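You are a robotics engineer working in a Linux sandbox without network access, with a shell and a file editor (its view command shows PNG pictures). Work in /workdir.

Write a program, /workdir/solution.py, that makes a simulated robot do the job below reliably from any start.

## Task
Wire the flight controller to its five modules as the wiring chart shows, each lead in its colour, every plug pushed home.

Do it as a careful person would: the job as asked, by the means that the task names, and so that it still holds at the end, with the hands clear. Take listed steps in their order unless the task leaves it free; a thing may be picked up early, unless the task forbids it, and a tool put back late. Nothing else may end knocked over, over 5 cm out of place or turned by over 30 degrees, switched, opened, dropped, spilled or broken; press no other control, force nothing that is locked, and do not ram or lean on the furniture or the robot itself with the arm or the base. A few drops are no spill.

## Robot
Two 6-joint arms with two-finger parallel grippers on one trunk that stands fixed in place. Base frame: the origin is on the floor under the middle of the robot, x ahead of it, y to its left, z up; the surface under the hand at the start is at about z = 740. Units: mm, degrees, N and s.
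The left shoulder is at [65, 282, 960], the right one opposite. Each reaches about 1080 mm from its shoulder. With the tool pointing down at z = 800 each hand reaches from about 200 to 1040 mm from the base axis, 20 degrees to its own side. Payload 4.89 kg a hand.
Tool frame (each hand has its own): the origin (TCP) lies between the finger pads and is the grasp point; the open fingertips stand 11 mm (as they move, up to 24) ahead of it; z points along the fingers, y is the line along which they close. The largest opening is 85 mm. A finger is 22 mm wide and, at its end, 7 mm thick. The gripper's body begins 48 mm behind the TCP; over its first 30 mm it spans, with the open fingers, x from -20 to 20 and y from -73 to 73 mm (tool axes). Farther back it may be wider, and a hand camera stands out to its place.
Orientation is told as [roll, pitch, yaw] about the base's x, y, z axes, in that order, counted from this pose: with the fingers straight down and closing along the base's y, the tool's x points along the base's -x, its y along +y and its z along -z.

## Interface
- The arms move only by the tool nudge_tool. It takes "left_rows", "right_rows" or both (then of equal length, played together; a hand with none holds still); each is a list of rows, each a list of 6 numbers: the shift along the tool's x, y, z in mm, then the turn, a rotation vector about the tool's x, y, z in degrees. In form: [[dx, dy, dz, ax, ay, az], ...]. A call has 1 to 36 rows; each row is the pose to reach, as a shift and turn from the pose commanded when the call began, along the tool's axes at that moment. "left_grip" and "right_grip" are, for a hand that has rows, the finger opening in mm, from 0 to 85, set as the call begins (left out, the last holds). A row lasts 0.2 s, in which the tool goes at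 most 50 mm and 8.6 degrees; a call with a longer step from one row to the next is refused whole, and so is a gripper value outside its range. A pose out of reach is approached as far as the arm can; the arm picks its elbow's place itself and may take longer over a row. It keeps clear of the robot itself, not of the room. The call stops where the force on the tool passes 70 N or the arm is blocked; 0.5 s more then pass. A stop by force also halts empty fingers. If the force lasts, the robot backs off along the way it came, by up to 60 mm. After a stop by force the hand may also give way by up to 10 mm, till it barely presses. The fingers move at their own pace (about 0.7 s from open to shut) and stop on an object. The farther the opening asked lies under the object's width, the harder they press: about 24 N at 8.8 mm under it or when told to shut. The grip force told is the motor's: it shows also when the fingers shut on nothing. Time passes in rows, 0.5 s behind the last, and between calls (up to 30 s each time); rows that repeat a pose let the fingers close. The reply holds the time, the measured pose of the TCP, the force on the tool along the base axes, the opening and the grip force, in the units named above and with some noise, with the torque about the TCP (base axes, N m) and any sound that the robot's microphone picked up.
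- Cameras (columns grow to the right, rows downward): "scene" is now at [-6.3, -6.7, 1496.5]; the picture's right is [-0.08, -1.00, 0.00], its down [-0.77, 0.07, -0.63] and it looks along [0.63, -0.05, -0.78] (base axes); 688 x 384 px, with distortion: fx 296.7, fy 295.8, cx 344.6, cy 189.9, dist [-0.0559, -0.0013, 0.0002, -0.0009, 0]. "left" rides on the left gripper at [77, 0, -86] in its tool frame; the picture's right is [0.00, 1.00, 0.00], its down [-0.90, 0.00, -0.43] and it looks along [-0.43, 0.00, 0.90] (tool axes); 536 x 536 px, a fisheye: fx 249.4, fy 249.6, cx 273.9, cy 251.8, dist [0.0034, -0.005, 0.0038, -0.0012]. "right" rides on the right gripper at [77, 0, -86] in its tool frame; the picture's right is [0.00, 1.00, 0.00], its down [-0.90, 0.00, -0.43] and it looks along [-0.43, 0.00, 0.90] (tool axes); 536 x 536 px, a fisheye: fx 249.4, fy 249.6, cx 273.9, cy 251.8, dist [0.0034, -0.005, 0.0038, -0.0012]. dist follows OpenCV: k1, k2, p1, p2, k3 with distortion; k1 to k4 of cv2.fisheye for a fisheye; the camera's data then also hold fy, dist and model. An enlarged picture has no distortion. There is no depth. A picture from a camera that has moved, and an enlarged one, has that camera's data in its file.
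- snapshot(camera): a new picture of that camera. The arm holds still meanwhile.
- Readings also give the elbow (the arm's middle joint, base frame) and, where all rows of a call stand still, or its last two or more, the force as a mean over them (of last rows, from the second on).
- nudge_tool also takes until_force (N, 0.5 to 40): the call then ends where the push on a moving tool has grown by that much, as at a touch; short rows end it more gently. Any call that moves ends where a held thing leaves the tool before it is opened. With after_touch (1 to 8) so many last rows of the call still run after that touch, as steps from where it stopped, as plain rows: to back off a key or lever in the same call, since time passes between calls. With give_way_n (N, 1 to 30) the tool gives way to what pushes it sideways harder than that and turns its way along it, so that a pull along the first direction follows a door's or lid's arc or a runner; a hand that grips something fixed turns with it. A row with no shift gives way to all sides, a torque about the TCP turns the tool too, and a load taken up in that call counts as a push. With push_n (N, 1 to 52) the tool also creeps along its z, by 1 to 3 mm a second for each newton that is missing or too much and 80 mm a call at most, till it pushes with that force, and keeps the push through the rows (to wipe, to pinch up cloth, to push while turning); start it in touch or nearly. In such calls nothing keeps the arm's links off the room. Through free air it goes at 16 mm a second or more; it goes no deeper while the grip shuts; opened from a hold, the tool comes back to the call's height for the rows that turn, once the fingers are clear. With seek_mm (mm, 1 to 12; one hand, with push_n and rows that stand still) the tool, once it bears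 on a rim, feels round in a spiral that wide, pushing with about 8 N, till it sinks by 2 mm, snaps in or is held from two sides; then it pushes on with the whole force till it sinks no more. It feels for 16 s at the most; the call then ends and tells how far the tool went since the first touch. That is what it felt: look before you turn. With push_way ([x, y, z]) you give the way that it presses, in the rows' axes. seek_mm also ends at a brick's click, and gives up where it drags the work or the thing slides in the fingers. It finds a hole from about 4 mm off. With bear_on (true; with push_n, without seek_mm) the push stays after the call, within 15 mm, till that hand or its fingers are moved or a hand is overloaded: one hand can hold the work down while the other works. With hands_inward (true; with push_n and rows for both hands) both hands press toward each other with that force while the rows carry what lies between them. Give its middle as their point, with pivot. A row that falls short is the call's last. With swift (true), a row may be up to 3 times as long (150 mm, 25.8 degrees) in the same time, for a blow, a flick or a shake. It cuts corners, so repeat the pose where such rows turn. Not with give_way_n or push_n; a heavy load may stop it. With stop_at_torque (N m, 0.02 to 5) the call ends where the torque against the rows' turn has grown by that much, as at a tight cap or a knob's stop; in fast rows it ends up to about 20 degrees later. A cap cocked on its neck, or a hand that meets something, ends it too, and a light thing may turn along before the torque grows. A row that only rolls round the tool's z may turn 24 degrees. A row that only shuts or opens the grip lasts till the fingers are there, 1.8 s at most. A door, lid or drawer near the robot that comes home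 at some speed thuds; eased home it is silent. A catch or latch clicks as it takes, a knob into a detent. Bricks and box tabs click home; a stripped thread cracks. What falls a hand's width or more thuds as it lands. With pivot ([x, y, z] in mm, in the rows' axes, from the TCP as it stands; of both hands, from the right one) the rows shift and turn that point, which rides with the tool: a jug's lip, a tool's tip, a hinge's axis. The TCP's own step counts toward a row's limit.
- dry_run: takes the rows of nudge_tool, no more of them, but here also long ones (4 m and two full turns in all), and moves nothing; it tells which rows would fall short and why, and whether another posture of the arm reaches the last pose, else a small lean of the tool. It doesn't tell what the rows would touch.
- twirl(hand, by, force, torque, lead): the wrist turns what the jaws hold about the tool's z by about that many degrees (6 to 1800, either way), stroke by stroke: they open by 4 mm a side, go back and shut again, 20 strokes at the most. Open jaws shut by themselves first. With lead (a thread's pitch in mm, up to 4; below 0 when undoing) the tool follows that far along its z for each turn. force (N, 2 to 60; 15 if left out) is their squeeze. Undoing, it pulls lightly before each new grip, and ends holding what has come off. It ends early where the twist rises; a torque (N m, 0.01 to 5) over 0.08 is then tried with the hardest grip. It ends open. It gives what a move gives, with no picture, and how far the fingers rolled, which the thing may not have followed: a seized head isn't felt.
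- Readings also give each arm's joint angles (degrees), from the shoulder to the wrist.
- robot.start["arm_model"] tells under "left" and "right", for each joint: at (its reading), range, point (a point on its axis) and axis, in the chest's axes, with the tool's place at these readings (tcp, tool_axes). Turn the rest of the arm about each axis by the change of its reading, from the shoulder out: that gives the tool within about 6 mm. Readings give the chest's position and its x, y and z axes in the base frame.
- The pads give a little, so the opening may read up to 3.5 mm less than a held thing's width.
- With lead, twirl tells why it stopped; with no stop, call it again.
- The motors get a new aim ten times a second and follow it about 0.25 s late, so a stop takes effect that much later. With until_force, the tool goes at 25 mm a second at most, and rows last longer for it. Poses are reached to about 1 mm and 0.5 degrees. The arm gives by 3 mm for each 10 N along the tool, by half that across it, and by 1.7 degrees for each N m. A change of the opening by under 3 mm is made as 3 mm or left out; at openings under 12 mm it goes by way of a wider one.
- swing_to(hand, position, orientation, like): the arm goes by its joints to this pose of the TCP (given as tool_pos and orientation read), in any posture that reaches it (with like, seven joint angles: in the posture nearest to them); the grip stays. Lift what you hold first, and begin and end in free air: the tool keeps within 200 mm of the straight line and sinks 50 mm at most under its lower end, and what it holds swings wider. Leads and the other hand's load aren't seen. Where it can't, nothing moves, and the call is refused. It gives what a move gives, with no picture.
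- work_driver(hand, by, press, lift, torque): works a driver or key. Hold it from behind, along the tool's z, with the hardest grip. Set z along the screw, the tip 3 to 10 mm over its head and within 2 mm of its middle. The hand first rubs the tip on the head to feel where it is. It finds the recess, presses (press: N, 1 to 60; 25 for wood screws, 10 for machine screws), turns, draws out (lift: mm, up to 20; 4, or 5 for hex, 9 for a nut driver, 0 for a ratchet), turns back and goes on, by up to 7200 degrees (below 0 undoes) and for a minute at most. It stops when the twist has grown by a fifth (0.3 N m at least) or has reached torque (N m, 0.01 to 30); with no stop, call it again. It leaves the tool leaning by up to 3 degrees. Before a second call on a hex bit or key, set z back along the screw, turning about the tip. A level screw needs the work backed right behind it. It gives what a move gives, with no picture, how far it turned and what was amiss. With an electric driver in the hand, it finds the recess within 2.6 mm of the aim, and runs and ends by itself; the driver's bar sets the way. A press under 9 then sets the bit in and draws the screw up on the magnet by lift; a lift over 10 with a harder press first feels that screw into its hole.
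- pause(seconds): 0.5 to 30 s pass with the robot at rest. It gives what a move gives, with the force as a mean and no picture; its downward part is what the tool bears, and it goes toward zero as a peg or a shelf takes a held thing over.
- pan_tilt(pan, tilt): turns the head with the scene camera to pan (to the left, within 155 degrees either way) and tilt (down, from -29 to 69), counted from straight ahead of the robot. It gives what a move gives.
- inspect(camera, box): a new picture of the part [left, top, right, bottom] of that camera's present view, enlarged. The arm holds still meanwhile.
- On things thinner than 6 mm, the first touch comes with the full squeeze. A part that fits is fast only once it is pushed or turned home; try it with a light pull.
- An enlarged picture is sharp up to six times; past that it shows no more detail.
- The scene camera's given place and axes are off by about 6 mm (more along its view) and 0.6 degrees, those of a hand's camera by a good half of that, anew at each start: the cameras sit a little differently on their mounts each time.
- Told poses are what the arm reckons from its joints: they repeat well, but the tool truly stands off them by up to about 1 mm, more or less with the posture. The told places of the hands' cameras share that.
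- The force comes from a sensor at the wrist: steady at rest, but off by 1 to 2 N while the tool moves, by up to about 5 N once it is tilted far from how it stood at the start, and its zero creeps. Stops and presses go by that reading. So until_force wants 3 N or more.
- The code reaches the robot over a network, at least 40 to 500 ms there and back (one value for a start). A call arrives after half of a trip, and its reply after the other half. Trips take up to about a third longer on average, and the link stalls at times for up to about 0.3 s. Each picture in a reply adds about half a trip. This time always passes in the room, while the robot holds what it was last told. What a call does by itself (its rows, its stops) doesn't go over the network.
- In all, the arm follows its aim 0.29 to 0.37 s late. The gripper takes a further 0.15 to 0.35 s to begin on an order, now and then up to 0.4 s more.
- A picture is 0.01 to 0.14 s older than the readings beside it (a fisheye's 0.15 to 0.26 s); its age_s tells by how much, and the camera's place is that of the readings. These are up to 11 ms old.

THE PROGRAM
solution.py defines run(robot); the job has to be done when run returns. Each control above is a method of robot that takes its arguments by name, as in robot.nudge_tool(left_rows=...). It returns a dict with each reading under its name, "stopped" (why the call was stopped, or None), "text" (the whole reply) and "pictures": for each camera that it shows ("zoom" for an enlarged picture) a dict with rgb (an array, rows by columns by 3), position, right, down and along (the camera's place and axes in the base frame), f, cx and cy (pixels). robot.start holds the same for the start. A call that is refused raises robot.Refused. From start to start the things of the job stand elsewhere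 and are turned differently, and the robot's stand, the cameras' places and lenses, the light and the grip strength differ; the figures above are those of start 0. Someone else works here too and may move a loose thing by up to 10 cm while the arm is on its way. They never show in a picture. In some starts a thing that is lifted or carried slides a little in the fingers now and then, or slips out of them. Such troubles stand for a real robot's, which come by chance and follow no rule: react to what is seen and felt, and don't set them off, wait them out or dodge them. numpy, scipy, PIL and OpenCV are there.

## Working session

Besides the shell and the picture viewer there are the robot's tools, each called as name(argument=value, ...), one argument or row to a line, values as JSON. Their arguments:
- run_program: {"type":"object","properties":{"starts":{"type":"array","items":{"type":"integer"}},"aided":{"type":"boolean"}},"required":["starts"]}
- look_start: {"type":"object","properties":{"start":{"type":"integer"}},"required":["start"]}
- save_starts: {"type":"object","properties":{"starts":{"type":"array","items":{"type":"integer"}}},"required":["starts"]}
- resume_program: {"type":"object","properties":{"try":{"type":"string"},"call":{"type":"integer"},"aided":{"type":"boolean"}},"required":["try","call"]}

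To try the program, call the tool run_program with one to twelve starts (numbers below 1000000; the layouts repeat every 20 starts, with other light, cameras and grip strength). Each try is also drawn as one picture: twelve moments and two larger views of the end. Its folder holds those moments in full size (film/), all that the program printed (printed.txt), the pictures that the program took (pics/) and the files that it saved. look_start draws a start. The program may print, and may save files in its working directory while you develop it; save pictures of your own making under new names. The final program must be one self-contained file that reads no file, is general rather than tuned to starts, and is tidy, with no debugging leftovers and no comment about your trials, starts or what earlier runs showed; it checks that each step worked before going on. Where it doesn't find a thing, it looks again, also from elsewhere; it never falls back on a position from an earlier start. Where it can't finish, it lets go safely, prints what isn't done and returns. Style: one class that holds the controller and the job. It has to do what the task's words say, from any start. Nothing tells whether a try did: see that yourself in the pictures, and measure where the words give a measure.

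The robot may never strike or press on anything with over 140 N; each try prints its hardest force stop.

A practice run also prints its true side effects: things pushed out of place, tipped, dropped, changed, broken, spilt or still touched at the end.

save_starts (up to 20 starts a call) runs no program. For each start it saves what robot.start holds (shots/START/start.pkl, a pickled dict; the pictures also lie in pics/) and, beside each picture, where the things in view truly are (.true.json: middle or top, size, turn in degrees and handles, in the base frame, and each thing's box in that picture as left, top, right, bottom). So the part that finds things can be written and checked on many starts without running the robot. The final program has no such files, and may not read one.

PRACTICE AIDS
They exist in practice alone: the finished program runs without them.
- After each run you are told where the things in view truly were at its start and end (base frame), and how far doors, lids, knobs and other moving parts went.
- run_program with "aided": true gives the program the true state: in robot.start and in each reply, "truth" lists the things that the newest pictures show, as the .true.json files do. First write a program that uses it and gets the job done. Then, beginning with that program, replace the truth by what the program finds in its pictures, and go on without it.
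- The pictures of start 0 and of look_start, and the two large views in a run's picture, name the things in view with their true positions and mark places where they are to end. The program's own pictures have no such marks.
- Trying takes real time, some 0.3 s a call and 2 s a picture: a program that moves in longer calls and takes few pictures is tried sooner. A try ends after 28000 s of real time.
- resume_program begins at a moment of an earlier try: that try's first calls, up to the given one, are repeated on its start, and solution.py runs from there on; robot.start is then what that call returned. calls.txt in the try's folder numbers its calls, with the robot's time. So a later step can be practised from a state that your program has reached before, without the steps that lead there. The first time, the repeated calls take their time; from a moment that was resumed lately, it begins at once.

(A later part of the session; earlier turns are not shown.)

View /workdir/v/a.png

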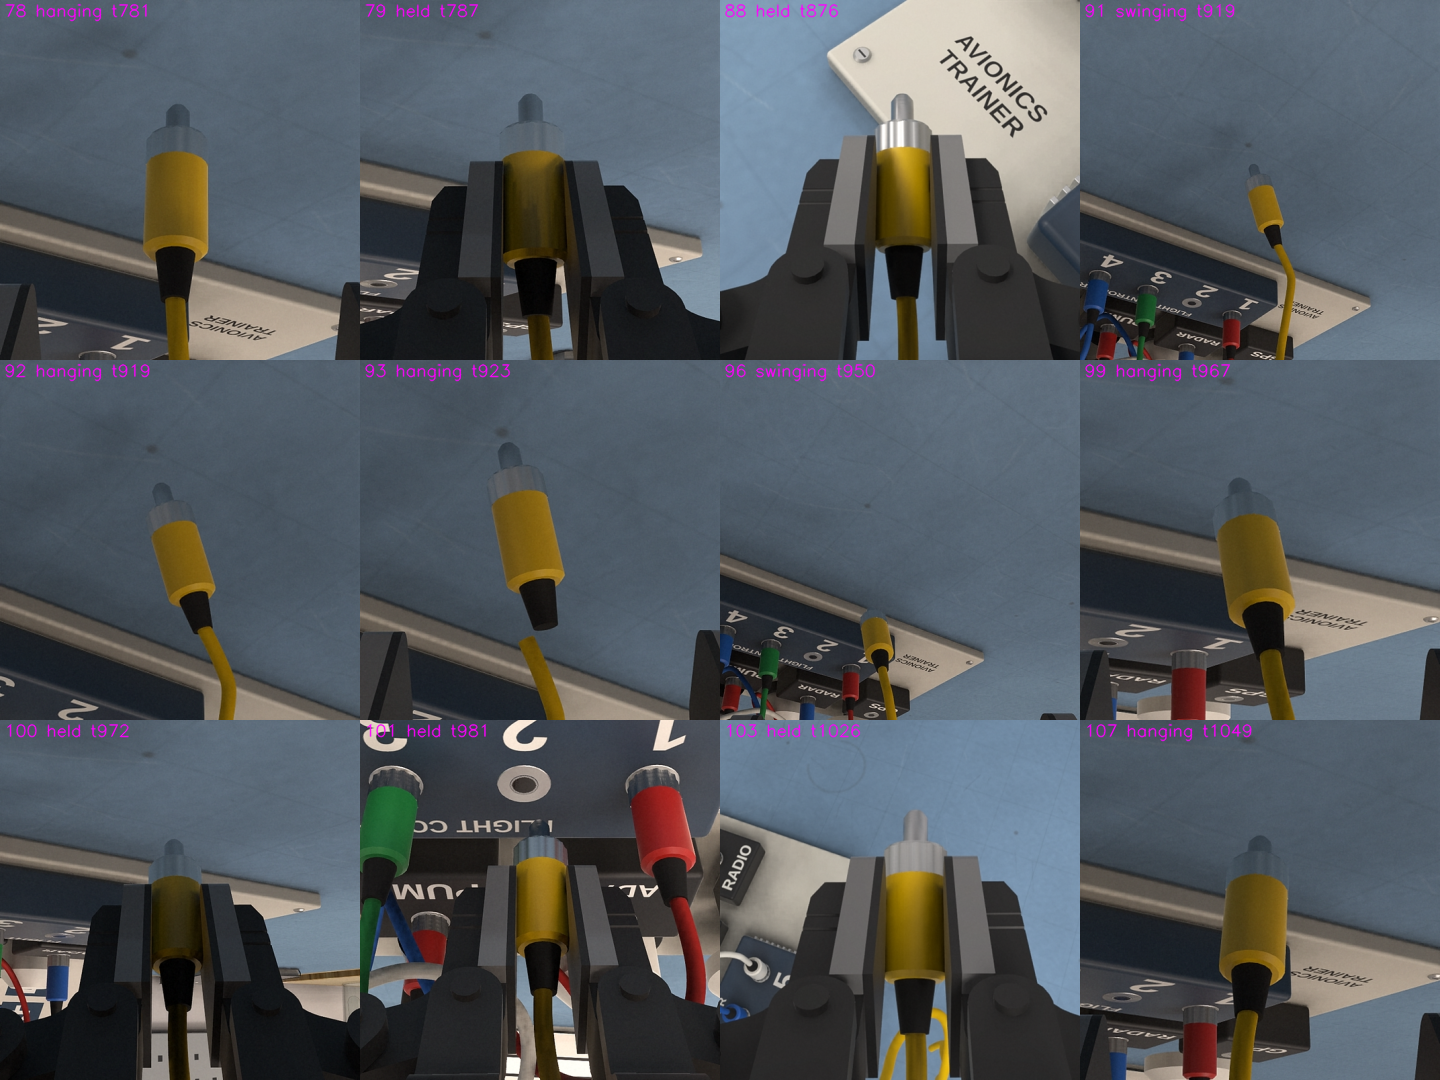

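```bash
cd /workdir && ls && wc -l src/*.py && cat build.sh && cat src/a_head.py src/b_geo.py
```

```text
base.py
build.sh
dev.py
e1.py
exp.py
exp008.py
fits.py
helpers.py
hov.py
kin.py
log.txt
mkstate.py
pics
runs
sheet.py
shots
sock.py
solution.py
src
start0
t1.py
t10.py
t11.py
t12.py
t13.py
t14.py
t15.py
t16.py
t17.py
t18.py
t19.py
t2.py
t20.py
t21.py
t22.py
t3.py
t4.py
t5.py
t6.py
t7.py
t8.py
t9.py
tr.py
tri.py
v
   72 src/a_head.py
  139 src/b_geo.py
   74 src/c_board.py
   65 src/c_chart.py
   57 src/d_arm.py
  187 src/e_plug.py
  237 src/m_ctl.py
   65 src/n_setup.py
   93 src/o_find.py
  254 src/p_job.py
   70 src/q_run.py
    4 src/w_main.py
   24 src/x_dev.py
   39 src/y_dev.py
   54 src/y_truth.py
    9 src/z_exp.py
    4 src/z_lay.py
 1447 total
#!/bin/sh
# build.sh [extra parts...]
cd /workdir; cat src/[a-w]_*.py "$@" > solution.py; python3 -c "import solution"
"""Wires the flight controller to its five modules as the chart shows.

One hand picks a lead up by a plug and lets it hang, the other hand takes the hanging plug, and each
hand then pushes its plug home, steered by its own camera.  Lengths are in mm, angles in degrees.
A pose is the six numbers x, y, z, roll, pitch, yaw.
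"""
import itertools
from types import SimpleNamespace

import cv2
import numpy as np
from scipy.optimize import least_squares, linear_sum_assignment
from scipy.spatial.transform import Rotation

UP = np.array([0.0, 0.0, 1.0])
SIDE = {"left": 1, "right": -1}
OTHER = {"left": "right", "right": "left"}
TABLE_HEIGHT = 740.0

# The board's own frame: origin on the middle port, x to the back, y to the left, z up.
PORTS = np.array([[0.0, 72.0 - 36.0 * i, 0.0] for i in range(5)])
MODULES = np.array([[78.0, 144.0 - 72.0 * i, 0.0] for i in range(5)])
SOCKETS = np.vstack([PORTS, MODULES])
SOCKET_HEIGHT = 35.0
SOCKET_RADIUS = 7.6
BOARD_GUESS = np.array([700.0, 0.0, TABLE_HEIGHT + SOCKET_HEIGHT])  # the middle of the search for it
BOARD_BOXES = np.array([
    [[-43, -191, -99], [159, 191, -28]],  # plate
    [[-31, -92, -99], [27, 92, 0]],       # controller
    [[50, -169, -99], [93, 169, 0]],      # modules
    [[97, -170, -99], [152, 170, 20]],    # their domes and housings
    [[120, -172, -99], [132, -116, 71]],  # antennas
], float)

# The chart's own plane, x to the right and y down: the middles of its boxes and the ends of its lower edge.
CHART_CELLS = np.array([[x, 46.0 * row] for x in (0.0, 270.0) for row in range(5)])
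CHART_EDGE = np.array([[-75.0, 215.0], [345.0, 215.0]])
# The room that the leaning chart takes up, from the middle of its lower edge.
CHART_BOXES = np.array([[[45.0 * step - 8, -212, -99], [185, 212, 67 * (step + 1)]] for step in range(4)])

# A plug is told by its tip and by its axis, which runs from the tip to the cord.
PIN_LENGTH = 9.0
PLUG_WIDTH = 13.0
HOME_WITHIN = 1.6
HANG_DROP = 377.0   # from a plug that is held level down to the tip of the plug that hangs from it
HANG_REACH = 93.0   # and how far behind the held tip it hangs
HOLDING_YAW = 110.0  # of the left hand when the lead hangs from it
TAKING_YAW = -80.0   # and when it takes the hanging plug; together they set the twist that the cord gets

# The fingers hold a plug aslant, so that the camera sees it both on the table and over a socket.  On the table,
# each pitch has the fingers' lowest edge (its x in the tool's frame) so far from the plug's tip; the first is best.
TABLE_GRASPS = [(55.0, -11.0, 28.0), (35.0, -11.0, 31.0), (10.0, -11.0, 37.0), (-25.0, 11.0, 23.0)]
UPRIGHT_PITCH = -35.0
PAD_POINT = np.array([-1.0, 0.0, 15.0])
UPRIGHT_GRIP = SimpleNamespace(tip=np.array([16.2, 0.0, 39.6]), axis=np.array([-0.574, 0.0, -0.819]))
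FINGER_LENGTH = 24.0
FINGER_TIPS = np.array([[x, y, FINGER_LENGTH] for x in (-11.0, 11.0) for y in (-20.0, 20.0)])
HAND_SPHERES = np.array([  # x, y, z and radius in the tool's frame
    [0, 13, 0, 12], [0, -13, 0, 12], [0, 24, -32, 16], [0, -24, -32, 16], [0, 30, -62, 24], [0, -30, -62, 24],
    [0, 0, -80, 38], [0, 0, -120, 45], [0, 0, -180, 48], [80, 0, -92, 25], [52, 0, -112, 24], [-50, 0, -100, 22],
], float)
ARM_RADIUS = 60.0

# The leads' colours as log(red / green) and log(blue / green).
COLOURS = {"red": (0.9, -0.03), "yellow": (0.15, -1.05), "green": (-0.72, -0.46), "blue": (-0.48, 0.5),
           "white": (-0.02, -0.02)}

# Where to look for leads: camera, middle (x, y) and half size (x, y) in the board's frame; nearer looks come second.
SURVEYS = [[("scene", 45, 260, 305, 280), ("scene", 45, -260, 305, 280)],
           [("left", 150, 250, 200, 260), ("left", -120, 230, 180, 260),
            ("right", 150, -250, 200, 260), ("right", -120, -230, 180, 260)]]
PATIENCE = 12  # setbacks that one lead may have

# ---------------------------------------------------------------- geometry and cameras

def unit(v):
    v = np.asarray(v, float)
    return v / np.maximum(np.linalg.norm(v, axis=-1, keepdims=True), 1e-9)


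def dot(a, b):
    return (a * b).sum(-1)


def heading(yaw):
    return np.array([np.cos(np.radians(yaw)), np.sin(np.radians(yaw)), 0.0])


def azimuth(v):
    return float(np.degrees(np.arctan2(v[1], v[0])))


def turn_z(yaw):
    return Rotation.from_euler("z", yaw, degrees=True).as_matrix()


def axes_of(pose):
    """The tool's axes (columns) in a pose."""
    return Rotation.from_euler("xyz", np.asarray(pose)[..., -3:], degrees=True).as_matrix() * [-1.0, 1.0, -1.0]


def pose_with(tool_point, place, angles):
    """The pose with these angles in which a point of the tool is at a place."""
    return np.r_[place - axes_of(angles) @ tool_point, angles]


def carrying(grip, tip, yaw, lean=0.0):
    """The pose that brings a gripped plug's tip to a place, with the plug leaning so far from upright."""
    return pose_with(grip.tip, tip, [0.0, lean - np.degrees(np.arctan2(-grip.axis[0], -grip.axis[2])), yaw])


def finger_tips(pose):
    return pose[:3] + FINGER_TIPS @ axes_of(pose).T


def upright(tip):
    return SimpleNamespace(tip=tip, axis=UP)


def shifted(pose, shift):
    return pose + np.r_[shift, 0, 0, 0]


def raised(pose, height):
    return shifted(pose, height * UP)


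def drawn_back(pose, length):
    return shifted(pose, -length * axes_of(pose)[:, 2])


def wound(pose, joints, side):
    """The pose with whole turns added to its yaw, so that it agrees with the first and the last joint."""
    turns = np.round((side * (joints[-1] - joints[0]) - pose[5]) / 360)
    return np.r_[pose[:5], pose[5] + 360 * turns]


def rows_to(start, poses):
    turns = Rotation.from_matrix(axes_of(start).T @ axes_of(poses)).as_rotvec(degrees=True)
    return np.c_[(poses[:, :3] - start[:3]) @ axes_of(start), turns]


def corners(centre, half):
    return centre + np.array(list(itertools.product((-1, 1), repeat=3))) * half


def make_view(picture, error=np.zeros(6)):
    """A picture with its camera; error is the mount's shift and turn in the camera's own axes."""
    told = Rotation.from_matrix(np.c_[picture["right"], picture["down"], picture["along"]]).as_matrix()
    return SimpleNamespace(
        picture=picture, rgb=picture["rgb"], centre=np.array([picture["cx"], picture["cy"]]),
        focal=np.array([picture["f"], picture.get("fy", picture["f"])]),
        model=picture.get("model"), dist=picture.get("dist"),
        position=picture["position"] + told @ error[:3],
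        axes=told @ Rotation.from_rotvec(error[3:], degrees=True).as_matrix())


def project(view, points):
    """Pixels of points; those outside the lens's field land far off the picture."""
    q = (np.asarray(points, float) - view.position) @ view.axes
    side = np.maximum(np.hypot(q[..., 0], q[..., 1]), 1e-9)
    angle = np.arctan2(side, q[..., 2])
    radius = angle if view.model == "fisheye" else np.tan(np.minimum(angle, 1.4))
    if view.model is not None:
        terms = view.dist if view.model == "fisheye" else view.dist[:2]
        radius = radius * (1 + sum(k * radius ** (2 * i + 2) for i, k in enumerate(terms)))
        radius = np.where(angle < 1.06, radius, 9.0)
    return view.centre + view.focal * q[..., :2] * (radius / side)[..., None]


def rays(view, pixels):
    """Directions of pixels in an enlarged picture."""
    flat = (np.asarray(pixels, float) - view.centre) / view.focal
    return unit(np.concatenate([flat, np.ones_like(flat[..., :1])], -1) @ view.axes.T)


def on_level(view, pixels, height):
    way = rays(view, pixels)
    return view.position + way * ((height - view.position[2]) / way[..., 2:])


def in_picture(view, pixels, margin=2):
    size = np.array(view.rgb.shape[1::-1])
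    return ((pixels >= margin) & (pixels <= size - 1 - margin)).all(-1)


def sample(image, pixels):
    """The image's values at pixels of any shape."""
    flat = np.asarray(pixels, np.float32).reshape(-1, 2)
    padded = np.resize(flat, (-(-len(flat) // 512), 512, 2))
    values = cv2.remap(image, padded, None, cv2.INTER_LINEAR, borderMode=cv2.BORDER_REPLICATE)
    return values.reshape(-1, *image.shape[2:])[:len(flat)].reshape(np.shape(pixels)[:-1] + image.shape[2:])


def plan_grid(centre, yaw, half_x, half_y, step):
    """Points of a level patch, laid out as the robot sees it: rows from the back, columns from the left."""
    x, y = np.meshgrid(np.arange(half_x, -half_x - 1e-6, -step), np.arange(half_y, -half_y - 1e-6, -step),
                       indexing="ij")
    return centre + x[..., None] * heading(yaw) + y[..., None] * heading(yaw + 90)


def rectify(view, points):
    """What the picture shows at a grid of points, and where it shows anything."""
    pixels = project(view, points)
    image = view.rgb.astype(np.float32)
    middle = tuple(n // 2 for n in pixels.shape[:2])
    spacing = np.linalg.norm(pixels[middle] - pixels[middle[0] - 1, middle[1] - 1]) / np.sqrt(2)
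    if 1.3 < spacing < 30:
        image = cv2.GaussianBlur(image, (0, 0), 0.4 * spacing)
    return sample(image, pixels), in_picture(view, pixels)
```

```bash
cd /workdir && cat src/d_arm.py src/e_plug.py
```

```text
# ---------------------------------------------------------------- the arms

def arm_geometry(model, chest, side):
    """The lengths of a six-joint arm whose second to fourth axes are parallel."""
    point, axis = np.array(model["point"]), unit(model["axis"])

    def across(v, *normals):
        return float(np.linalg.norm(v - sum(n * (v @ n) for n in normals)))

    return SimpleNamespace(
        side=side, base=point[0] + chest, limits=np.array(model["range"])[[0, 1, 3, 4, 5, 6]],
        upper=across(point[3] - point[1], axis[1]), fore=across(point[4] - point[3], axis[1]),
        wrist=across(point[6] - point[4], axis[1], axis[6]), offset=(point[5] - point[0]) @ axis[1],
        hand=abs((np.array(model["tcp"]) - point[5]) @ axis[6]))


def posture(arm, position, axes):
    """Elbow-up joints for tool poses, how many degrees they keep off their limits, and points along the arm."""
    z = axes[..., 2]
    wrist = position - arm.hand * z
    w = wrist - arm.base
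    swing = np.arctan2(w[..., 1], w[..., 0]) - np.arcsin(np.clip(arm.offset / np.hypot(w[..., 0], w[..., 1]), -1, 1))
    out = np.stack([np.cos(swing), np.sin(swing), 0 * swing], -1)
    normal = np.cross(UP, out)
    link = unit(np.cross(z, normal))
    ahead, high = dot(w - arm.wrist * link, out), (w - arm.wrist * link)[..., 2]
    elbow = np.arccos(np.clip((ahead ** 2 + high ** 2 - arm.upper ** 2 - arm.fore ** 2)
                              / (2 * arm.upper * arm.fore), -1, 1))
    shoulder = np.arctan2(ahead, high) - np.arctan2(arm.fore * np.sin(elbow), arm.upper + arm.fore * np.cos(elbow))
    joints = np.degrees(np.stack([
        -arm.side * swing, shoulder, elbow, shoulder + elbow - np.arctan2(-link[..., 2], dot(link, out)),
        np.arccos(-arm.side * dot(z, normal)),
        arm.side * np.arctan2(dot(np.cross(link, axes[..., 0]), z), -dot(link, axes[..., 0]))], -1))
    spare = np.minimum(joints - arm.limits[:, 0], arm.limits[:, 1] - joints).min(-1)
    spare = np.minimum(spare, np.minimum(joints[..., 2] - 12, 75 - np.abs(joints[..., 4] - 90)))
    bend = arm.base + arm.upper * (np.sin(shoulder)[..., None] * out + np.cos(shoulder)[..., None] * UP)
    end = arm.base + ahead[..., None] * out + high[..., None] * UP
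    points = [bend + (end - bend) * share for share in np.linspace(0, 1, 6)] + [wrist - arm.wrist * link, wrist]
    return SimpleNamespace(joints=joints, spare=spare, points=np.stack(points, -2))


def eased(shares):
    return shares * shares * (3 - 2 * shares)


def bezier(points, shares):
    points = np.array(points, float)[:, None]
    while len(points) > 1:
        points = points[:-1] + (points[1:] - points[:-1]) * shares[:, None]
    return points[0]


def box_clearance(points, boxes):
    """Distances of points from the nearest of some boxes, each given by its lowest and highest corner."""
    outside = np.maximum(boxes[:, 0] - points[..., None, :], points[..., None, :] - boxes[:, 1])
    return np.linalg.norm(np.maximum(outside, 0), axis=-1).min(-1, initial=999.0)

# ---------------------------------------------------------------- plugs in pictures

def chroma(rgb):
    level = np.log(np.asarray(rgb, np.float32) + 12)
    return level[..., ::2] - level[..., 1:2]


def colour_map(rgb, colour):
    """How much each pixel looks like a lead of this colour, from 0 to 1."""
    tint, own = chroma(rgb), np.float32(COLOURS[colour])
    if colour == "white":
        return np.clip(1.8 - np.linalg.norm(tint - own, axis=-1) / 0.11, 0, 1)
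    share = tint @ own / (own @ own)
    astray = np.linalg.norm(tint - share[..., None] * own, axis=-1)
    least = 0.5 if colour == "blue" else 0.3
    return np.clip((share - least) / 0.22, 0, 1) * np.clip(2 - astray / (0.1 + 0.15 * np.abs(share)), 0, 1)


def edge_map(rgb, blur):
    """Thin edges, each as its strength (0 to 1) times the cosine and the sine of twice its normal's angle."""
    level = cv2.GaussianBlur(rgb.astype(np.float32), (0, 0), blur)
    light = cv2.GaussianBlur(level, (0, 0), 5 * blur) + 20
    dx, dy = (cv2.Sobel(level, cv2.CV_32F, *order) * blur / 8 / light for order in ((1, 0), (0, 1)))
    double = np.stack([dot(dx, dx) - dot(dy, dy), 2 * dot(dx, dy)], -1)
    size = np.linalg.norm(double, axis=-1) ** 0.5 + 1e-6
    angle = np.arctan2(double[..., 1], double[..., 0]) / 2
    grid = np.stack(np.meshgrid(*map(np.arange, size.shape[::-1])), -1)
    step = 1.5 * blur * np.stack([np.cos(angle), np.sin(angle)], -1)
    ridge = np.maximum(size - (sample(size, grid + step) + sample(size, grid - step)) / 2, 0)
    return double * (ridge / (size + 0.05) * 1.5 / size ** 2)[..., None]


def plug_model():
    """Lines and patches on a plug, as offsets along its axis, towards the camera and sideways."""
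    def spots(along, radius, angle):
        along, radius, angle = np.broadcast_arrays(along, radius, np.radians(angle))
        return 0.99 * np.stack([along, radius * np.cos(angle), radius * np.sin(angle)], -1).reshape(-1, 3)

    def line(first, last):
        return spots(*np.linspace(first, last, 7).T)

    lines, weights = [], []
    for side in (-1, 1):
        for first, last, weight in (((2.2, 2.75), (6, 2.75), 1.0), ((0.1, 1.4), (1.6, 2.65), 0.5),
                                    ((10.2, 7.0), (16.3, 7.0), 1.0), ((17.5, 6.75), (36, 6.75), 1.0),
                                    ((39.5, 3.95), (48, 2.8), 1.0)):
            lines.append(line((*first, 87 * side), (*last, 87 * side)))
            weights.append(weight)
        for along, radius, reach, weight in ((0.05, 1.3, 50, 0.4), (9.3, 6.3, 60, 0.5), (10.0, 7.0, 70, 0.7),
                                             (16.6, 6.85, 70, 2.0), (36.6, 6.75, 70, 1.0), (37.8, 5.55, 60, 0.5),
                                             (37.9, 4.15, 70, 1.0), (48.2, 2.8, 50, 0.4)):
            lines.append(line((along, radius, 0), (along, radius, reach * side)))
            weights.append(weight)
    return SimpleNamespace(
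        lines=np.array(lines), weights=np.array(weights) / sum(weights),
        body=spots([[19], [23], [27], [31], [34]], 6.75, [-40, 0, 40]), ring=spots([[11.5], [14.5]], 7.0, [-35, 0, 35]),
        relief=spots([[40], [42], [44]], 3.5, [-25, 0, 25]), beside=spots([[19], [25], [31], [42]], 9.5, [-90, 90]))


PLUG = plug_model()


def plug_pixels(view, tips, axes, spots):
    """Pixels of the model's spots for many plugs."""
    sideways = unit(np.cross(axes, view.position - tips))
    frames = np.stack([axes, np.cross(sideways, axes), sideways], -2)
    return project(view, tips[:, None] + spots.reshape(-1, 3) @ frames).reshape(len(tips), *spots.shape[:-1], 2)


def plug_scorer(view, colour):
    """A function that tells, for many plugs, how well their colours agree with the picture."""
    rgb = cv2.GaussianBlur(view.rgb.astype(np.float32), (0, 0), 0.8)
    painted, bright = colour_map(rgb, colour).astype(np.float32), np.log(rgb.max(-1) + 10)

    def score(tips, axes):
        body, ring, relief, beside = (plug_pixels(view, tips, axes, spots)
                                      for spots in (PLUG.body, PLUG.ring, PLUG.relief, PLUG.beside))
        darker = np.clip((sample(bright, body).mean(1, keepdims=True) - sample(bright, relief)) / 0.6, 0, 1)
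        amiss = 0.5 * sample(painted, beside).mean(1) + 0.3 * (colour != "white") * sample(painted, ring).mean(1)
        return (sample(painted, body) * in_picture(view, body)).mean(1) * (0.5 + 0.5 * darker.mean(1)) * (1 - amiss)

    return score


def outline_score(view, edges, tips, axes):
    """How well the outlines of many plugs lie on the picture's edges."""
    pixels = plug_pixels(view, tips, axes, PLUG.lines)
    x, y = np.moveaxis(unit(np.diff(pixels, axis=2)), -1, 0)
    found = sample(edges, (pixels[:, :, 1:] + pixels[:, :, :-1]) / 2)
    return np.maximum((y * y - x * x) * found[..., 0] - 2 * x * y * found[..., 1], 0).mean(2) @ PLUG.weights


def fit_plug(view, colour, guess, shifts, turns):
    """The plug that suits the picture best; shifts and turns are the ways it may lie off the guess, one sigma long."""
    shifts, turns, middle = np.array(shifts, float), np.array(turns, float), guess.tip + 23 * guess.axis
    millimetre = view.focal[0] / np.linalg.norm(middle - view.position)
    edges = edge_map(view.rgb, max(0.9, 0.14 * millimetre))
    colours = plug_scorer(view, colour)
    trust = 0.2 if colour == "white" else 1.0
    random = np.random.default_rng(0)

    def plugs(x):
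        axes = Rotation.from_rotvec(x[:, len(shifts):] @ turns, degrees=True).apply(np.array(guess.axis))
        return middle + x[:, :len(shifts)] @ shifts - 23 * axes, axes

    def merit(x, blurred, gain):
        return trust * colours(*plugs(x)) + gain * outline_score(view, blurred, *plugs(x)) - 0.004 * dot(x, x)

    x = 1.2 * random.standard_normal((3000, len(shifts) + len(turns)))
    for blur, gain, rounds in ((0.7, 8, 14), (0.3, 5, 20), (0.1, 3, 20)):
        blurred = cv2.GaussianBlur(edges, (0, 0), blur * millimetre)
        x = x[np.argsort(-merit(x, blurred, gain))[:160]]
        merits = merit(x, blurred, gain)
        for _ in range(rounds):
            leader = x[np.argsort(-merits)[random.integers(25, size=len(x))]]
            trial = x + random.uniform(0.3, 0.9, (len(x), 1)) * (leader - x + random.permutation(x)
                                                                 - random.permutation(x))
            tried = merit(trial, blurred, gain)
            x, merits = np.where((tried > merits)[:, None], trial, x), np.maximum(tried, merits)
    tips, axes = plugs(x[[merits.argmax()]])
    return SimpleNamespace(tip=tips[0], axis=axes[0], colour=colours(tips, axes)[0],
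                           outline=outline_score(view, blurred, tips, axes)[0])


def leeway(kind, axes):
    """The shifts and turns by which a plug may be off its expected place; axes are those of the hand."""
    x, y, z = np.eye(3)
    return {"spotted": ([2 * x, 2 * y, 0.5 * z], [8 * z]),
            "lying": ([7 * x, 7 * y, 1.0 * z], [2.5 * x, 2.5 * y, 10 * z]),
            "swinging": (16 * np.eye(3), [4 * x, 4 * y]),
            "hanging": (3 * np.eye(3), [2 * x, 2 * y]),
            "seated": ([0.3 * x, 0.3 * y, 2.5 * z], [0.7 * x, 0.7 * y]),
            "held": (axes.T * [[3.0], [0.4], [3.0]], axes.T * [[0.6], [11.0], [0.6]])}[kind]


def spot_plugs(view, colour, places):
    """Plugs of one colour that lie level with their bodies at some of these places."""
    score = plug_scorer(view, colour)
    ways = np.array([heading(yaw) for yaw in range(0, 360, 15)])
    scores = np.array([score(places - 26.5 * way, np.tile(way, (len(places), 1))) for way in ways])
    plugs = []
    while scores.max() > 0.58 and len(plugs) < 6:
        way, place = np.unravel_index(scores.argmax(), scores.shape)
        guess = SimpleNamespace(tip=places[place] - 26.5 * ways[way], axis=ways[way])
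        plugs.append(fit_plug(view, colour, guess, *leeway("spotted", np.eye(3))))
        scores[:, np.linalg.norm(places - places[place], axis=1) < 12] = 0
    return [plug for plug in plugs if plug.colour > 0.6 and plug.outline > 0.13]


def best_pair(plugs):
    """The two clearest plugs that are not the same one."""
    plugs = sorted(plugs, key=lambda plug: -plug.colour - 3 * plug.outline)
    return plugs[:1] + [plug for plug in plugs[1:]
                        if np.linalg.norm(plug.tip - plugs[0].tip + 23 * (plug.axis - plugs[0].axis)) > 12][:1]


def unbroken(painted, grid, plugs):
    """Whether a cord shows all the way between two plugs, as it does where no other lies across it."""
    labels = cv2.connectedComponents((painted > 0.5).astype(np.uint8))[1]
    first, second = (set(labels[np.linalg.norm(grid - plug.tip - 56 * plug.axis, axis=-1) < 7]) for plug in plugs)
    return bool(first & second - {0})


def bare_table(image, seen):
    """The pixels that have the picture's prevailing colour."""
    tint = chroma(image)
    return np.linalg.norm(tint - np.median(tint[seen], axis=0), axis=-1) < 0.2


def clutter(view, middle, way, width):
    """How much of the ground that the fingers sweep, on both sides of a thing so wide, is taken up (0 to 1)."""
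    image, seen = rectify(view, plan_grid(middle, azimuth(way), 50, 50, 1.0))
    along, across = np.abs(np.mgrid[-50:51, -50:51])
    return 1 - float(bare_table(image, seen)[(along < 16) & (across > width / 2 + 5) & (across < 21)].mean())


def cord_stretches(painted, grid):
    """Places on long, thin lines of a colour, each with the line's way."""
    _, labels, stats, _ = cv2.connectedComponentsWithStats((painted > 0.5).astype(np.uint8))
    points, stretches = grid[(labels > 0) & (stats[labels, cv2.CC_STAT_AREA] > 150)], []
    for point in points[::20]:
        near = points[np.linalg.norm(points - point, axis=1) < 14]
        _, spread, ways = np.linalg.svd(near - near.mean(0), full_matrices=False)
        if len(near) > 25 and spread[1] < 0.33 * spread[0]:
            stretches.append(SimpleNamespace(middle=near.mean(0), way=ways[0]))
    return stretches
```

```bash
cd /workdir && cat src/m_ctl.py src/n_setup.py
```

```text
# ---------------------------------------------------------------- the controller and the job

class Wiring:
    """Drives the robot through the job.  A step that goes wrong raises RuntimeError, and run() takes it up."""

    def __init__(self, robot):
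        self.robot = robot
        self.reading = robot.start
        chest = np.array(robot.start["chest position"])
        self.arms = {hand: arm_geometry(robot.start["arm_model"][hand], chest, SIDE[hand]) for hand in SIDE}
        self.wide = dict(robot.start["pictures"])
        self.start_pose = {hand: self.pose(hand) for hand in SIDE}
        self.aim = dict(self.start_pose)  # the poses last asked for
        self.error = {camera: np.zeros(6) for camera in self.wide}
        self.origin, self.yaw = BOARD_GUESS, 0.0
        self.chart = None       # its lower edge
        self.wanted = {}        # colour: its port and its module, in the order of work
        self.seated = {}        # socket: the colour of the plug in it
        self.doubted = set()    # sockets whose plugs may have been pulled out again
        self.checked = False    # whether all plugs were seen to be home since the last one went in
        self.lead = None        # the colour in work
        self.held = {}          # hand: its plug, in the tool's frame
        self.spoiled = set()    # hands whose grip is of no more use
        self.loose_end = None   # about where the plug is that no hand holds
        self.tried = []         # places where a hand went to take something, twice if it got nothing
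        self.awkward = []       # sockets and yaws at which a plug did not go home
        self.setbacks = dict.fromkeys([None, *COLOURS], 0)

    # ------------------------------------------------------------ moving

    def pose(self, hand):
        """The tool's pose, with the yaw counted the way the wrist is wound."""
        pose = np.r_[self.reading[hand + "_tool_pos"], self.reading[hand + "_orientation"]]
        return wound(pose, self.reading[hand + "_joint angles"], SIDE[hand])

    def force(self, hand):
        return np.array(self.reading[hand + "_wrist_force"])

    def gap(self, hand):
        return self.reading[hand + "_finger_gap"]

    def heard(self, sound):
        return any(line.startswith("heard") and sound in line for line in self.reading["text"].splitlines())

    def nudge(self, paths, grip=None, guard=None):
        """Plays a row for each pose; raises if a plug has left the fingers meanwhile."""
        orders = {"until_force": guard} if guard else {}
        for hand, poses in paths.items():
            orders[hand + "_rows"] = rows_to(self.aim[hand], poses).tolist()
            if grip is not None:
                orders[hand + "_grip"] = grip
        self.reading = self.robot.nudge_tool(**orders)
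        for hand, poses in paths.items():
            self.aim[hand] = self.pose(hand) if self.reading["stopped"] else poses[-1]
        if self.heard("pop"):
            self.doubted = self.doubted | set(self.seated)
        lost = [hand for hand in self.held if self.gap(hand) < 0.8 * PLUG_WIDTH]
        for hand in lost:
            self.part_with(hand)
        if lost:
            raise RuntimeError("a plug slipped out of the fingers")
        if self.reading["stopped"] and not guard:
            raise RuntimeError("a move was stopped: " + self.reading["stopped"])

    def route(self, hand, poses):
        """A path, as a function of its share, that ends in the last pose and is bent towards the others.

        Where it would leave the arm's reach or come near something, it is bowed out of the way.
        """
        points = [self.aim[hand]] + [self.wound(hand, pose) for pose in np.atleast_2d(poses)]
        inward = heading(azimuth(self.arms[hand].base - points[-1][:3]))

        def bowed(shift):
            return lambda shares: bezier(points, shares) + np.outer(np.sin(np.pi * shares), np.r_[shift, 0, 0, 0])

        enough = min(0.0, self.room(hand, points[0]), self.room(hand, points[-1])) - 3
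        paths = [bowed(near * inward + high * UP)
                 for near, high in ((0, 0), (0, 60), (80, 0), (80, 80), (160, 30), (240, 30), (-80, 0), (0, -60))]
        return next((path for path in paths
                     if all(self.room(hand, pose) > enough for pose in path(np.linspace(0, 1, 24)))), paths[0])

    def glide(self, goals, speed=240.0, grip=None):
        """Takes hands along their routes, with a gentle start and stop."""
        paths, count, fine = {}, 2.0, np.linspace(0, 1, 50)
        for hand, poses in goals.items():
            pose, aim = self.pose(hand), self.aim[hand]
            self.aim[hand] = np.where(np.abs(pose - aim) > 0.7, pose, aim)
            paths[hand] = self.route(hand, poses)
            steps = np.diff(paths[hand](eased(fine)), axis=0) * len(fine)
            count = max(count, np.linalg.norm(steps[:, :3], axis=1).max() / (0.2 * speed),
                        np.linalg.norm(steps[:, 3:], axis=1).max() / 7.5)
        shares = np.r_[eased(np.linspace(0, 1, int(count) + 2)[1:]), 1]
        for part in np.array_split(shares, -(-len(shares) // 36)):
            self.nudge({hand: path(part) for hand, path in paths.items()}, grip)
            if any(np.linalg.norm((self.pose(hand) - self.aim[hand])[:3]) > 15 for hand in paths):
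                raise RuntimeError("a move fell short")

    def creep(self, hand, shift, speed, guard=None):
        """Shifts a hand's aim at an even pace; with a guard, only till the push has grown by so many newtons."""
        count = int(np.clip(np.ceil(np.linalg.norm(shift) / (0.2 * speed)), 1, 35))
        shares = np.r_[np.arange(1, count + 1), count] / count
        self.nudge({hand: bezier([self.aim[hand], shifted(self.aim[hand], shift)], shares)}, guard=guard)
        return not self.reading["stopped"]

    def set_fingers(self, hand, opening):
        if hand in self.held:
            self.part_with(hand)
        self.nudge({hand: np.tile(self.aim[hand], (3, 1))}, opening)

    def wound(self, hand, pose):
        return wound(pose, posture(self.arms[hand], pose[:3], axes_of(pose)).joints, SIDE[hand])

    def park(self):
        """Takes the empty hands back, up and out to their own sides."""
        goals = {}
        for hand, side in SIDE.items():
            pose, parking = self.pose(hand), np.array([450.0, 450.0 * side, 1060.0, 0.0, 0.0, 0.0])
            if hand not in self.held and np.linalg.norm(pose - parking) > 20:
                if self.gap(hand) < 20:
                    self.set_fingers(hand, 24)
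                back = drawn_back(pose, np.clip(1060 - pose[2], 0, 120))
                goals[hand] = [raised(back, np.clip(1060 - back[2], 0, 100)), parking]
        if goals:
            self.glide(goals)

    # ------------------------------------------------------------ places

    @property
    def table(self):
        return self.origin[2] - SOCKET_HEIGHT

    def from_board(self, points):
        return self.origin + np.asarray(points, float) @ turn_z(self.yaw).T

    def on_board(self, points):
        return (points - self.origin) @ turn_z(self.yaw)

    def home(self, socket):
        """A plug as it stands when it is home in this socket."""
        return upright(self.from_board(SOCKETS[socket]) - PIN_LENGTH * UP)

    def plug_boxes(self, height, but=None):
        sockets = SOCKETS[[socket for socket in self.seated if socket != but]]
        return sockets.reshape(-1, 1, 3) + [[-7, -7, 0], [7, 7, height]]

    def clearance(self, points, but=None):
        """How far points are from the chart, the board and the plugs in all sockets but one."""
        clear = box_clearance(self.on_board(points), np.vstack([BOARD_BOXES, self.plug_boxes(55, but)]))
        if self.chart is None:
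            return clear
        on_chart = (points - self.chart.mean(0)) @ turn_z(azimuth(self.chart[0] - self.chart[1]) - 90)
        return np.minimum(clear, box_clearance(on_chart, CHART_BOXES))

    def room(self, hand, pose, but=None):
        """How far hand and arm keep from the table and what stands on it; far below 0 for a pose out of reach."""
        arm = posture(self.arms[hand], pose[:3], axes_of(pose))
        if arm.spare < 3:
            return -100.0
        points = np.vstack([pose[:3] + HAND_SPHERES[:, :3] @ axes_of(pose).T, arm.points])
        radii = np.r_[HAND_SPHERES[:, 3], np.full(len(arm.points), ARM_RADIUS)]
        return float((np.minimum(self.clearance(points, but), points[:, 2] - self.table) - radii).min())

    def room_from_cords(self, pose, but):
        """How far the hand keeps from the cords that rise from the plugs in all sockets but one."""
        points = self.on_board(pose[:3] + HAND_SPHERES[:, :3] @ axes_of(pose).T)
        return float((box_clearance(points, self.plug_boxes(95, but)) - HAND_SPHERES[:, 3]).min())

    # ------------------------------------------------------------ looking

    def look(self, camera, points):
        """An enlarged picture that takes in these points, as far as the camera sees them."""
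        view = make_view(self.wide[camera], self.error[camera])
        if camera in SIDE:
            then, now = self.start_pose[camera], self.pose(camera)
            turn = axes_of(now) @ axes_of(then).T
            view.position, view.axes = now[:3] + turn @ (view.position - then[:3]), turn @ view.axes
        size = np.array(view.rgb.shape[1::-1])
        pixels = np.clip(project(view, np.reshape(points, (-1, 3))), 0, size)
        half = np.maximum(np.ptp(pixels, axis=0), size / 6) / 2
        middle = np.clip((pixels.min(0) + pixels.max(0)) / 2, half, size - half)
        reply = self.robot.inspect(camera=camera, box=[int(v) for v in np.r_[middle - half, middle + half]])
        return make_view(reply["pictures"]["zoom"], self.error[camera])

    def show(self, hand, target, pitch, yaw, distance):
        """Takes a hand's camera to where it has a place on the board in clear view, if there is room for that."""
        spot = np.array([77.0, 0.0, -86.0]) + distance * unit([-0.15, 0, 1])
        pose = pose_with(spot, self.from_board(target), [0.0, pitch, self.yaw + yaw])
        if self.room(hand, pose) < 30:
            return False
        self.glide({hand: pose}, grip=60)
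        return True

    def locate(self, camera, guess, kind, colour=None):
        """Measures a plug near its expected place, looking a second time more widely; None if it is not there."""
        shifts, turns = map(np.array, leeway(kind, axes_of(self.pose(camera)) if camera in SIDE else np.eye(3)))
        for scale in (1.0, 1.8):
            half = 14 + 2.2 * scale * np.linalg.norm(shifts, axis=0)
            view = self.look(camera, corners(guess.tip + 23 * guess.axis, half + 8 * np.abs(guess.axis)))
            plug = fit_plug(view, colour or self.lead, guess, scale * shifts, scale * turns)
            if plug.colour > 0.3 and plug.outline > 0.14:
                return plug
        return None

    # ------------------------------------------------------------ the plug in a hand

    def held_plug(self, hand):
        pose, grip = self.pose(hand), self.held[hand]
        return SimpleNamespace(tip=pose[:3] + axes_of(pose) @ grip.tip, axis=axes_of(pose) @ grip.axis)

    def hold(self, hand, plug):
        pose = self.pose(hand)
        self.held[hand] = SimpleNamespace(tip=(plug.tip - pose[:3]) @ axes_of(pose), axis=plug.axis @ axes_of(pose))

    def part_with(self, hand):
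        self.loose_end = self.held_plug(hand).tip
        self.spoiled.discard(hand)
        del self.held[hand]

    def close_on(self, hand, plug):
        """Shuts the fingers and checks that they hold the plug."""
        self.set_fingers(hand, 0)
        if abs(self.gap(hand) - PLUG_WIDTH) > 1.8:
            raise RuntimeError("the fingers did not close on the plug")
        self.hold(hand, plug)

    def measure_grip(self, hand):
        """Sees how the plug sits in the fingers now; tells whether it showed."""
        plug = self.locate(hand, self.held_plug(hand), "held")
        if plug:
            self.hold(hand, plug)
        return plug is not None

    def give_up_grip(self, hand, why):
        self.spoiled.add(hand)
        raise RuntimeError(why)

    # ------------------------------------------------------------ getting to know the place

    def set_up(self):
        """Finds the board, measures it and the cameras' mounts, and reads the chart."""
        self.park()
        sighting = self.find_the_board()
        self.calibrate([sighting])
        view = make_view(sighting.view.picture, self.error["scene"])
        chart = self.find_the_chart(board_lettering(view, self.from_board(SOCKETS), self.yaw))
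        self.chart = chart.edge
        # The middle modules come first, so that a hand from the side never reaches over a plug.
        self.wanted = dict(sorted(chart.wanted.items(), key=lambda lead: abs(SOCKETS[lead[1][1], 1] - 1)))

    def find_the_board(self):
        """Finds the board with the head's camera, turning the head if need be."""
        for head in (None, (0, 50), (25, 50), (-25, 50), (0, 35)):
            if head:
                self.reading = self.robot.pan_tilt(pan=head[0], tilt=head[1])
                self.wide["scene"] = self.robot.snapshot(camera="scene")["pictures"]["scene"]
            view = self.look("scene", corners(BOARD_GUESS, [300, 420, 0]))
            self.origin, self.yaw, _ = find_board(view, BOARD_GUESS, np.arange(-45.0, 46.0), 300, 350, 1.5)
            sighting = self.sight_board("scene")
            if sighting:
                return sighting
        raise RuntimeError("the board is not to be seen")

    def sight_board(self, camera):
        """Takes a picture of the board and measures the sockets in it; None if too few of them show."""
        view = self.look(camera, self.from_board(corners(np.array([30.0, 0.0, 0.0]), [65, 175, 0])))
        origin, yaw, match = find_board(view, self.origin, self.yaw + np.arange(-2.0, 2.1), 15, 15, 1.0)
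        if match < 0.55:
            return None
        rims = {i: socket_rim(view, origin + turn_z(yaw) @ socket) for i, socket in enumerate(SOCKETS)}
        sockets = [i for i in rims if rims[i] is not None]
        if len(sockets) < 6:
            return None
        return SimpleNamespace(camera=camera, view=view, sockets=sockets,
                               pixels=project(view, [rims[i] for i in sockets]))

    def calibrate(self, sightings):
        """Shows the board to both hands from three sides, and fits its place and the cameras' mounts to that."""
        for hand, side in SIDE.items():
            for pitch, yaw in ((40, 95), (-25, 0), (-35, -80)):
                if self.show(hand, [40, 30 * side, 0], pitch, yaw * side, 270):
                    sightings.append(self.sight_board(hand) or self.sight_board(hand))
            self.park()
        sightings = [sighting for sighting in sightings if sighting]
        if any(sum(sighting.camera == hand for sighting in sightings) < 2 for hand in SIDE):
            raise RuntimeError("a hand's camera does not see the board")
        self.origin, self.yaw, self.error = adjust(sightings, self.origin, self.yaw)

    def find_the_chart(self, names):
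        """Reads the chart that leans behind the board, with the head's camera or else with a hand's."""
        face = plan_grid(np.zeros(3), 0, 240, 400, 1.0) @ Rotation.from_euler("y", 57, degrees=True).as_matrix()
        for camera, y in (("scene", 0), ("scene", 150), ("scene", -150), ("left", 50), ("right", -50)):
            middle = np.array([330.0, y, 90.0])
            if camera in SIDE and not self.show(camera, middle, -50, 0, 520):
                continue
            plane = self.from_board(middle + face)
            chart = read_chart(self.look(camera, plane[::40, ::40]), plane, names)
            self.park()
            if chart:
                return chart
        raise RuntimeError("the chart cannot be read")
```

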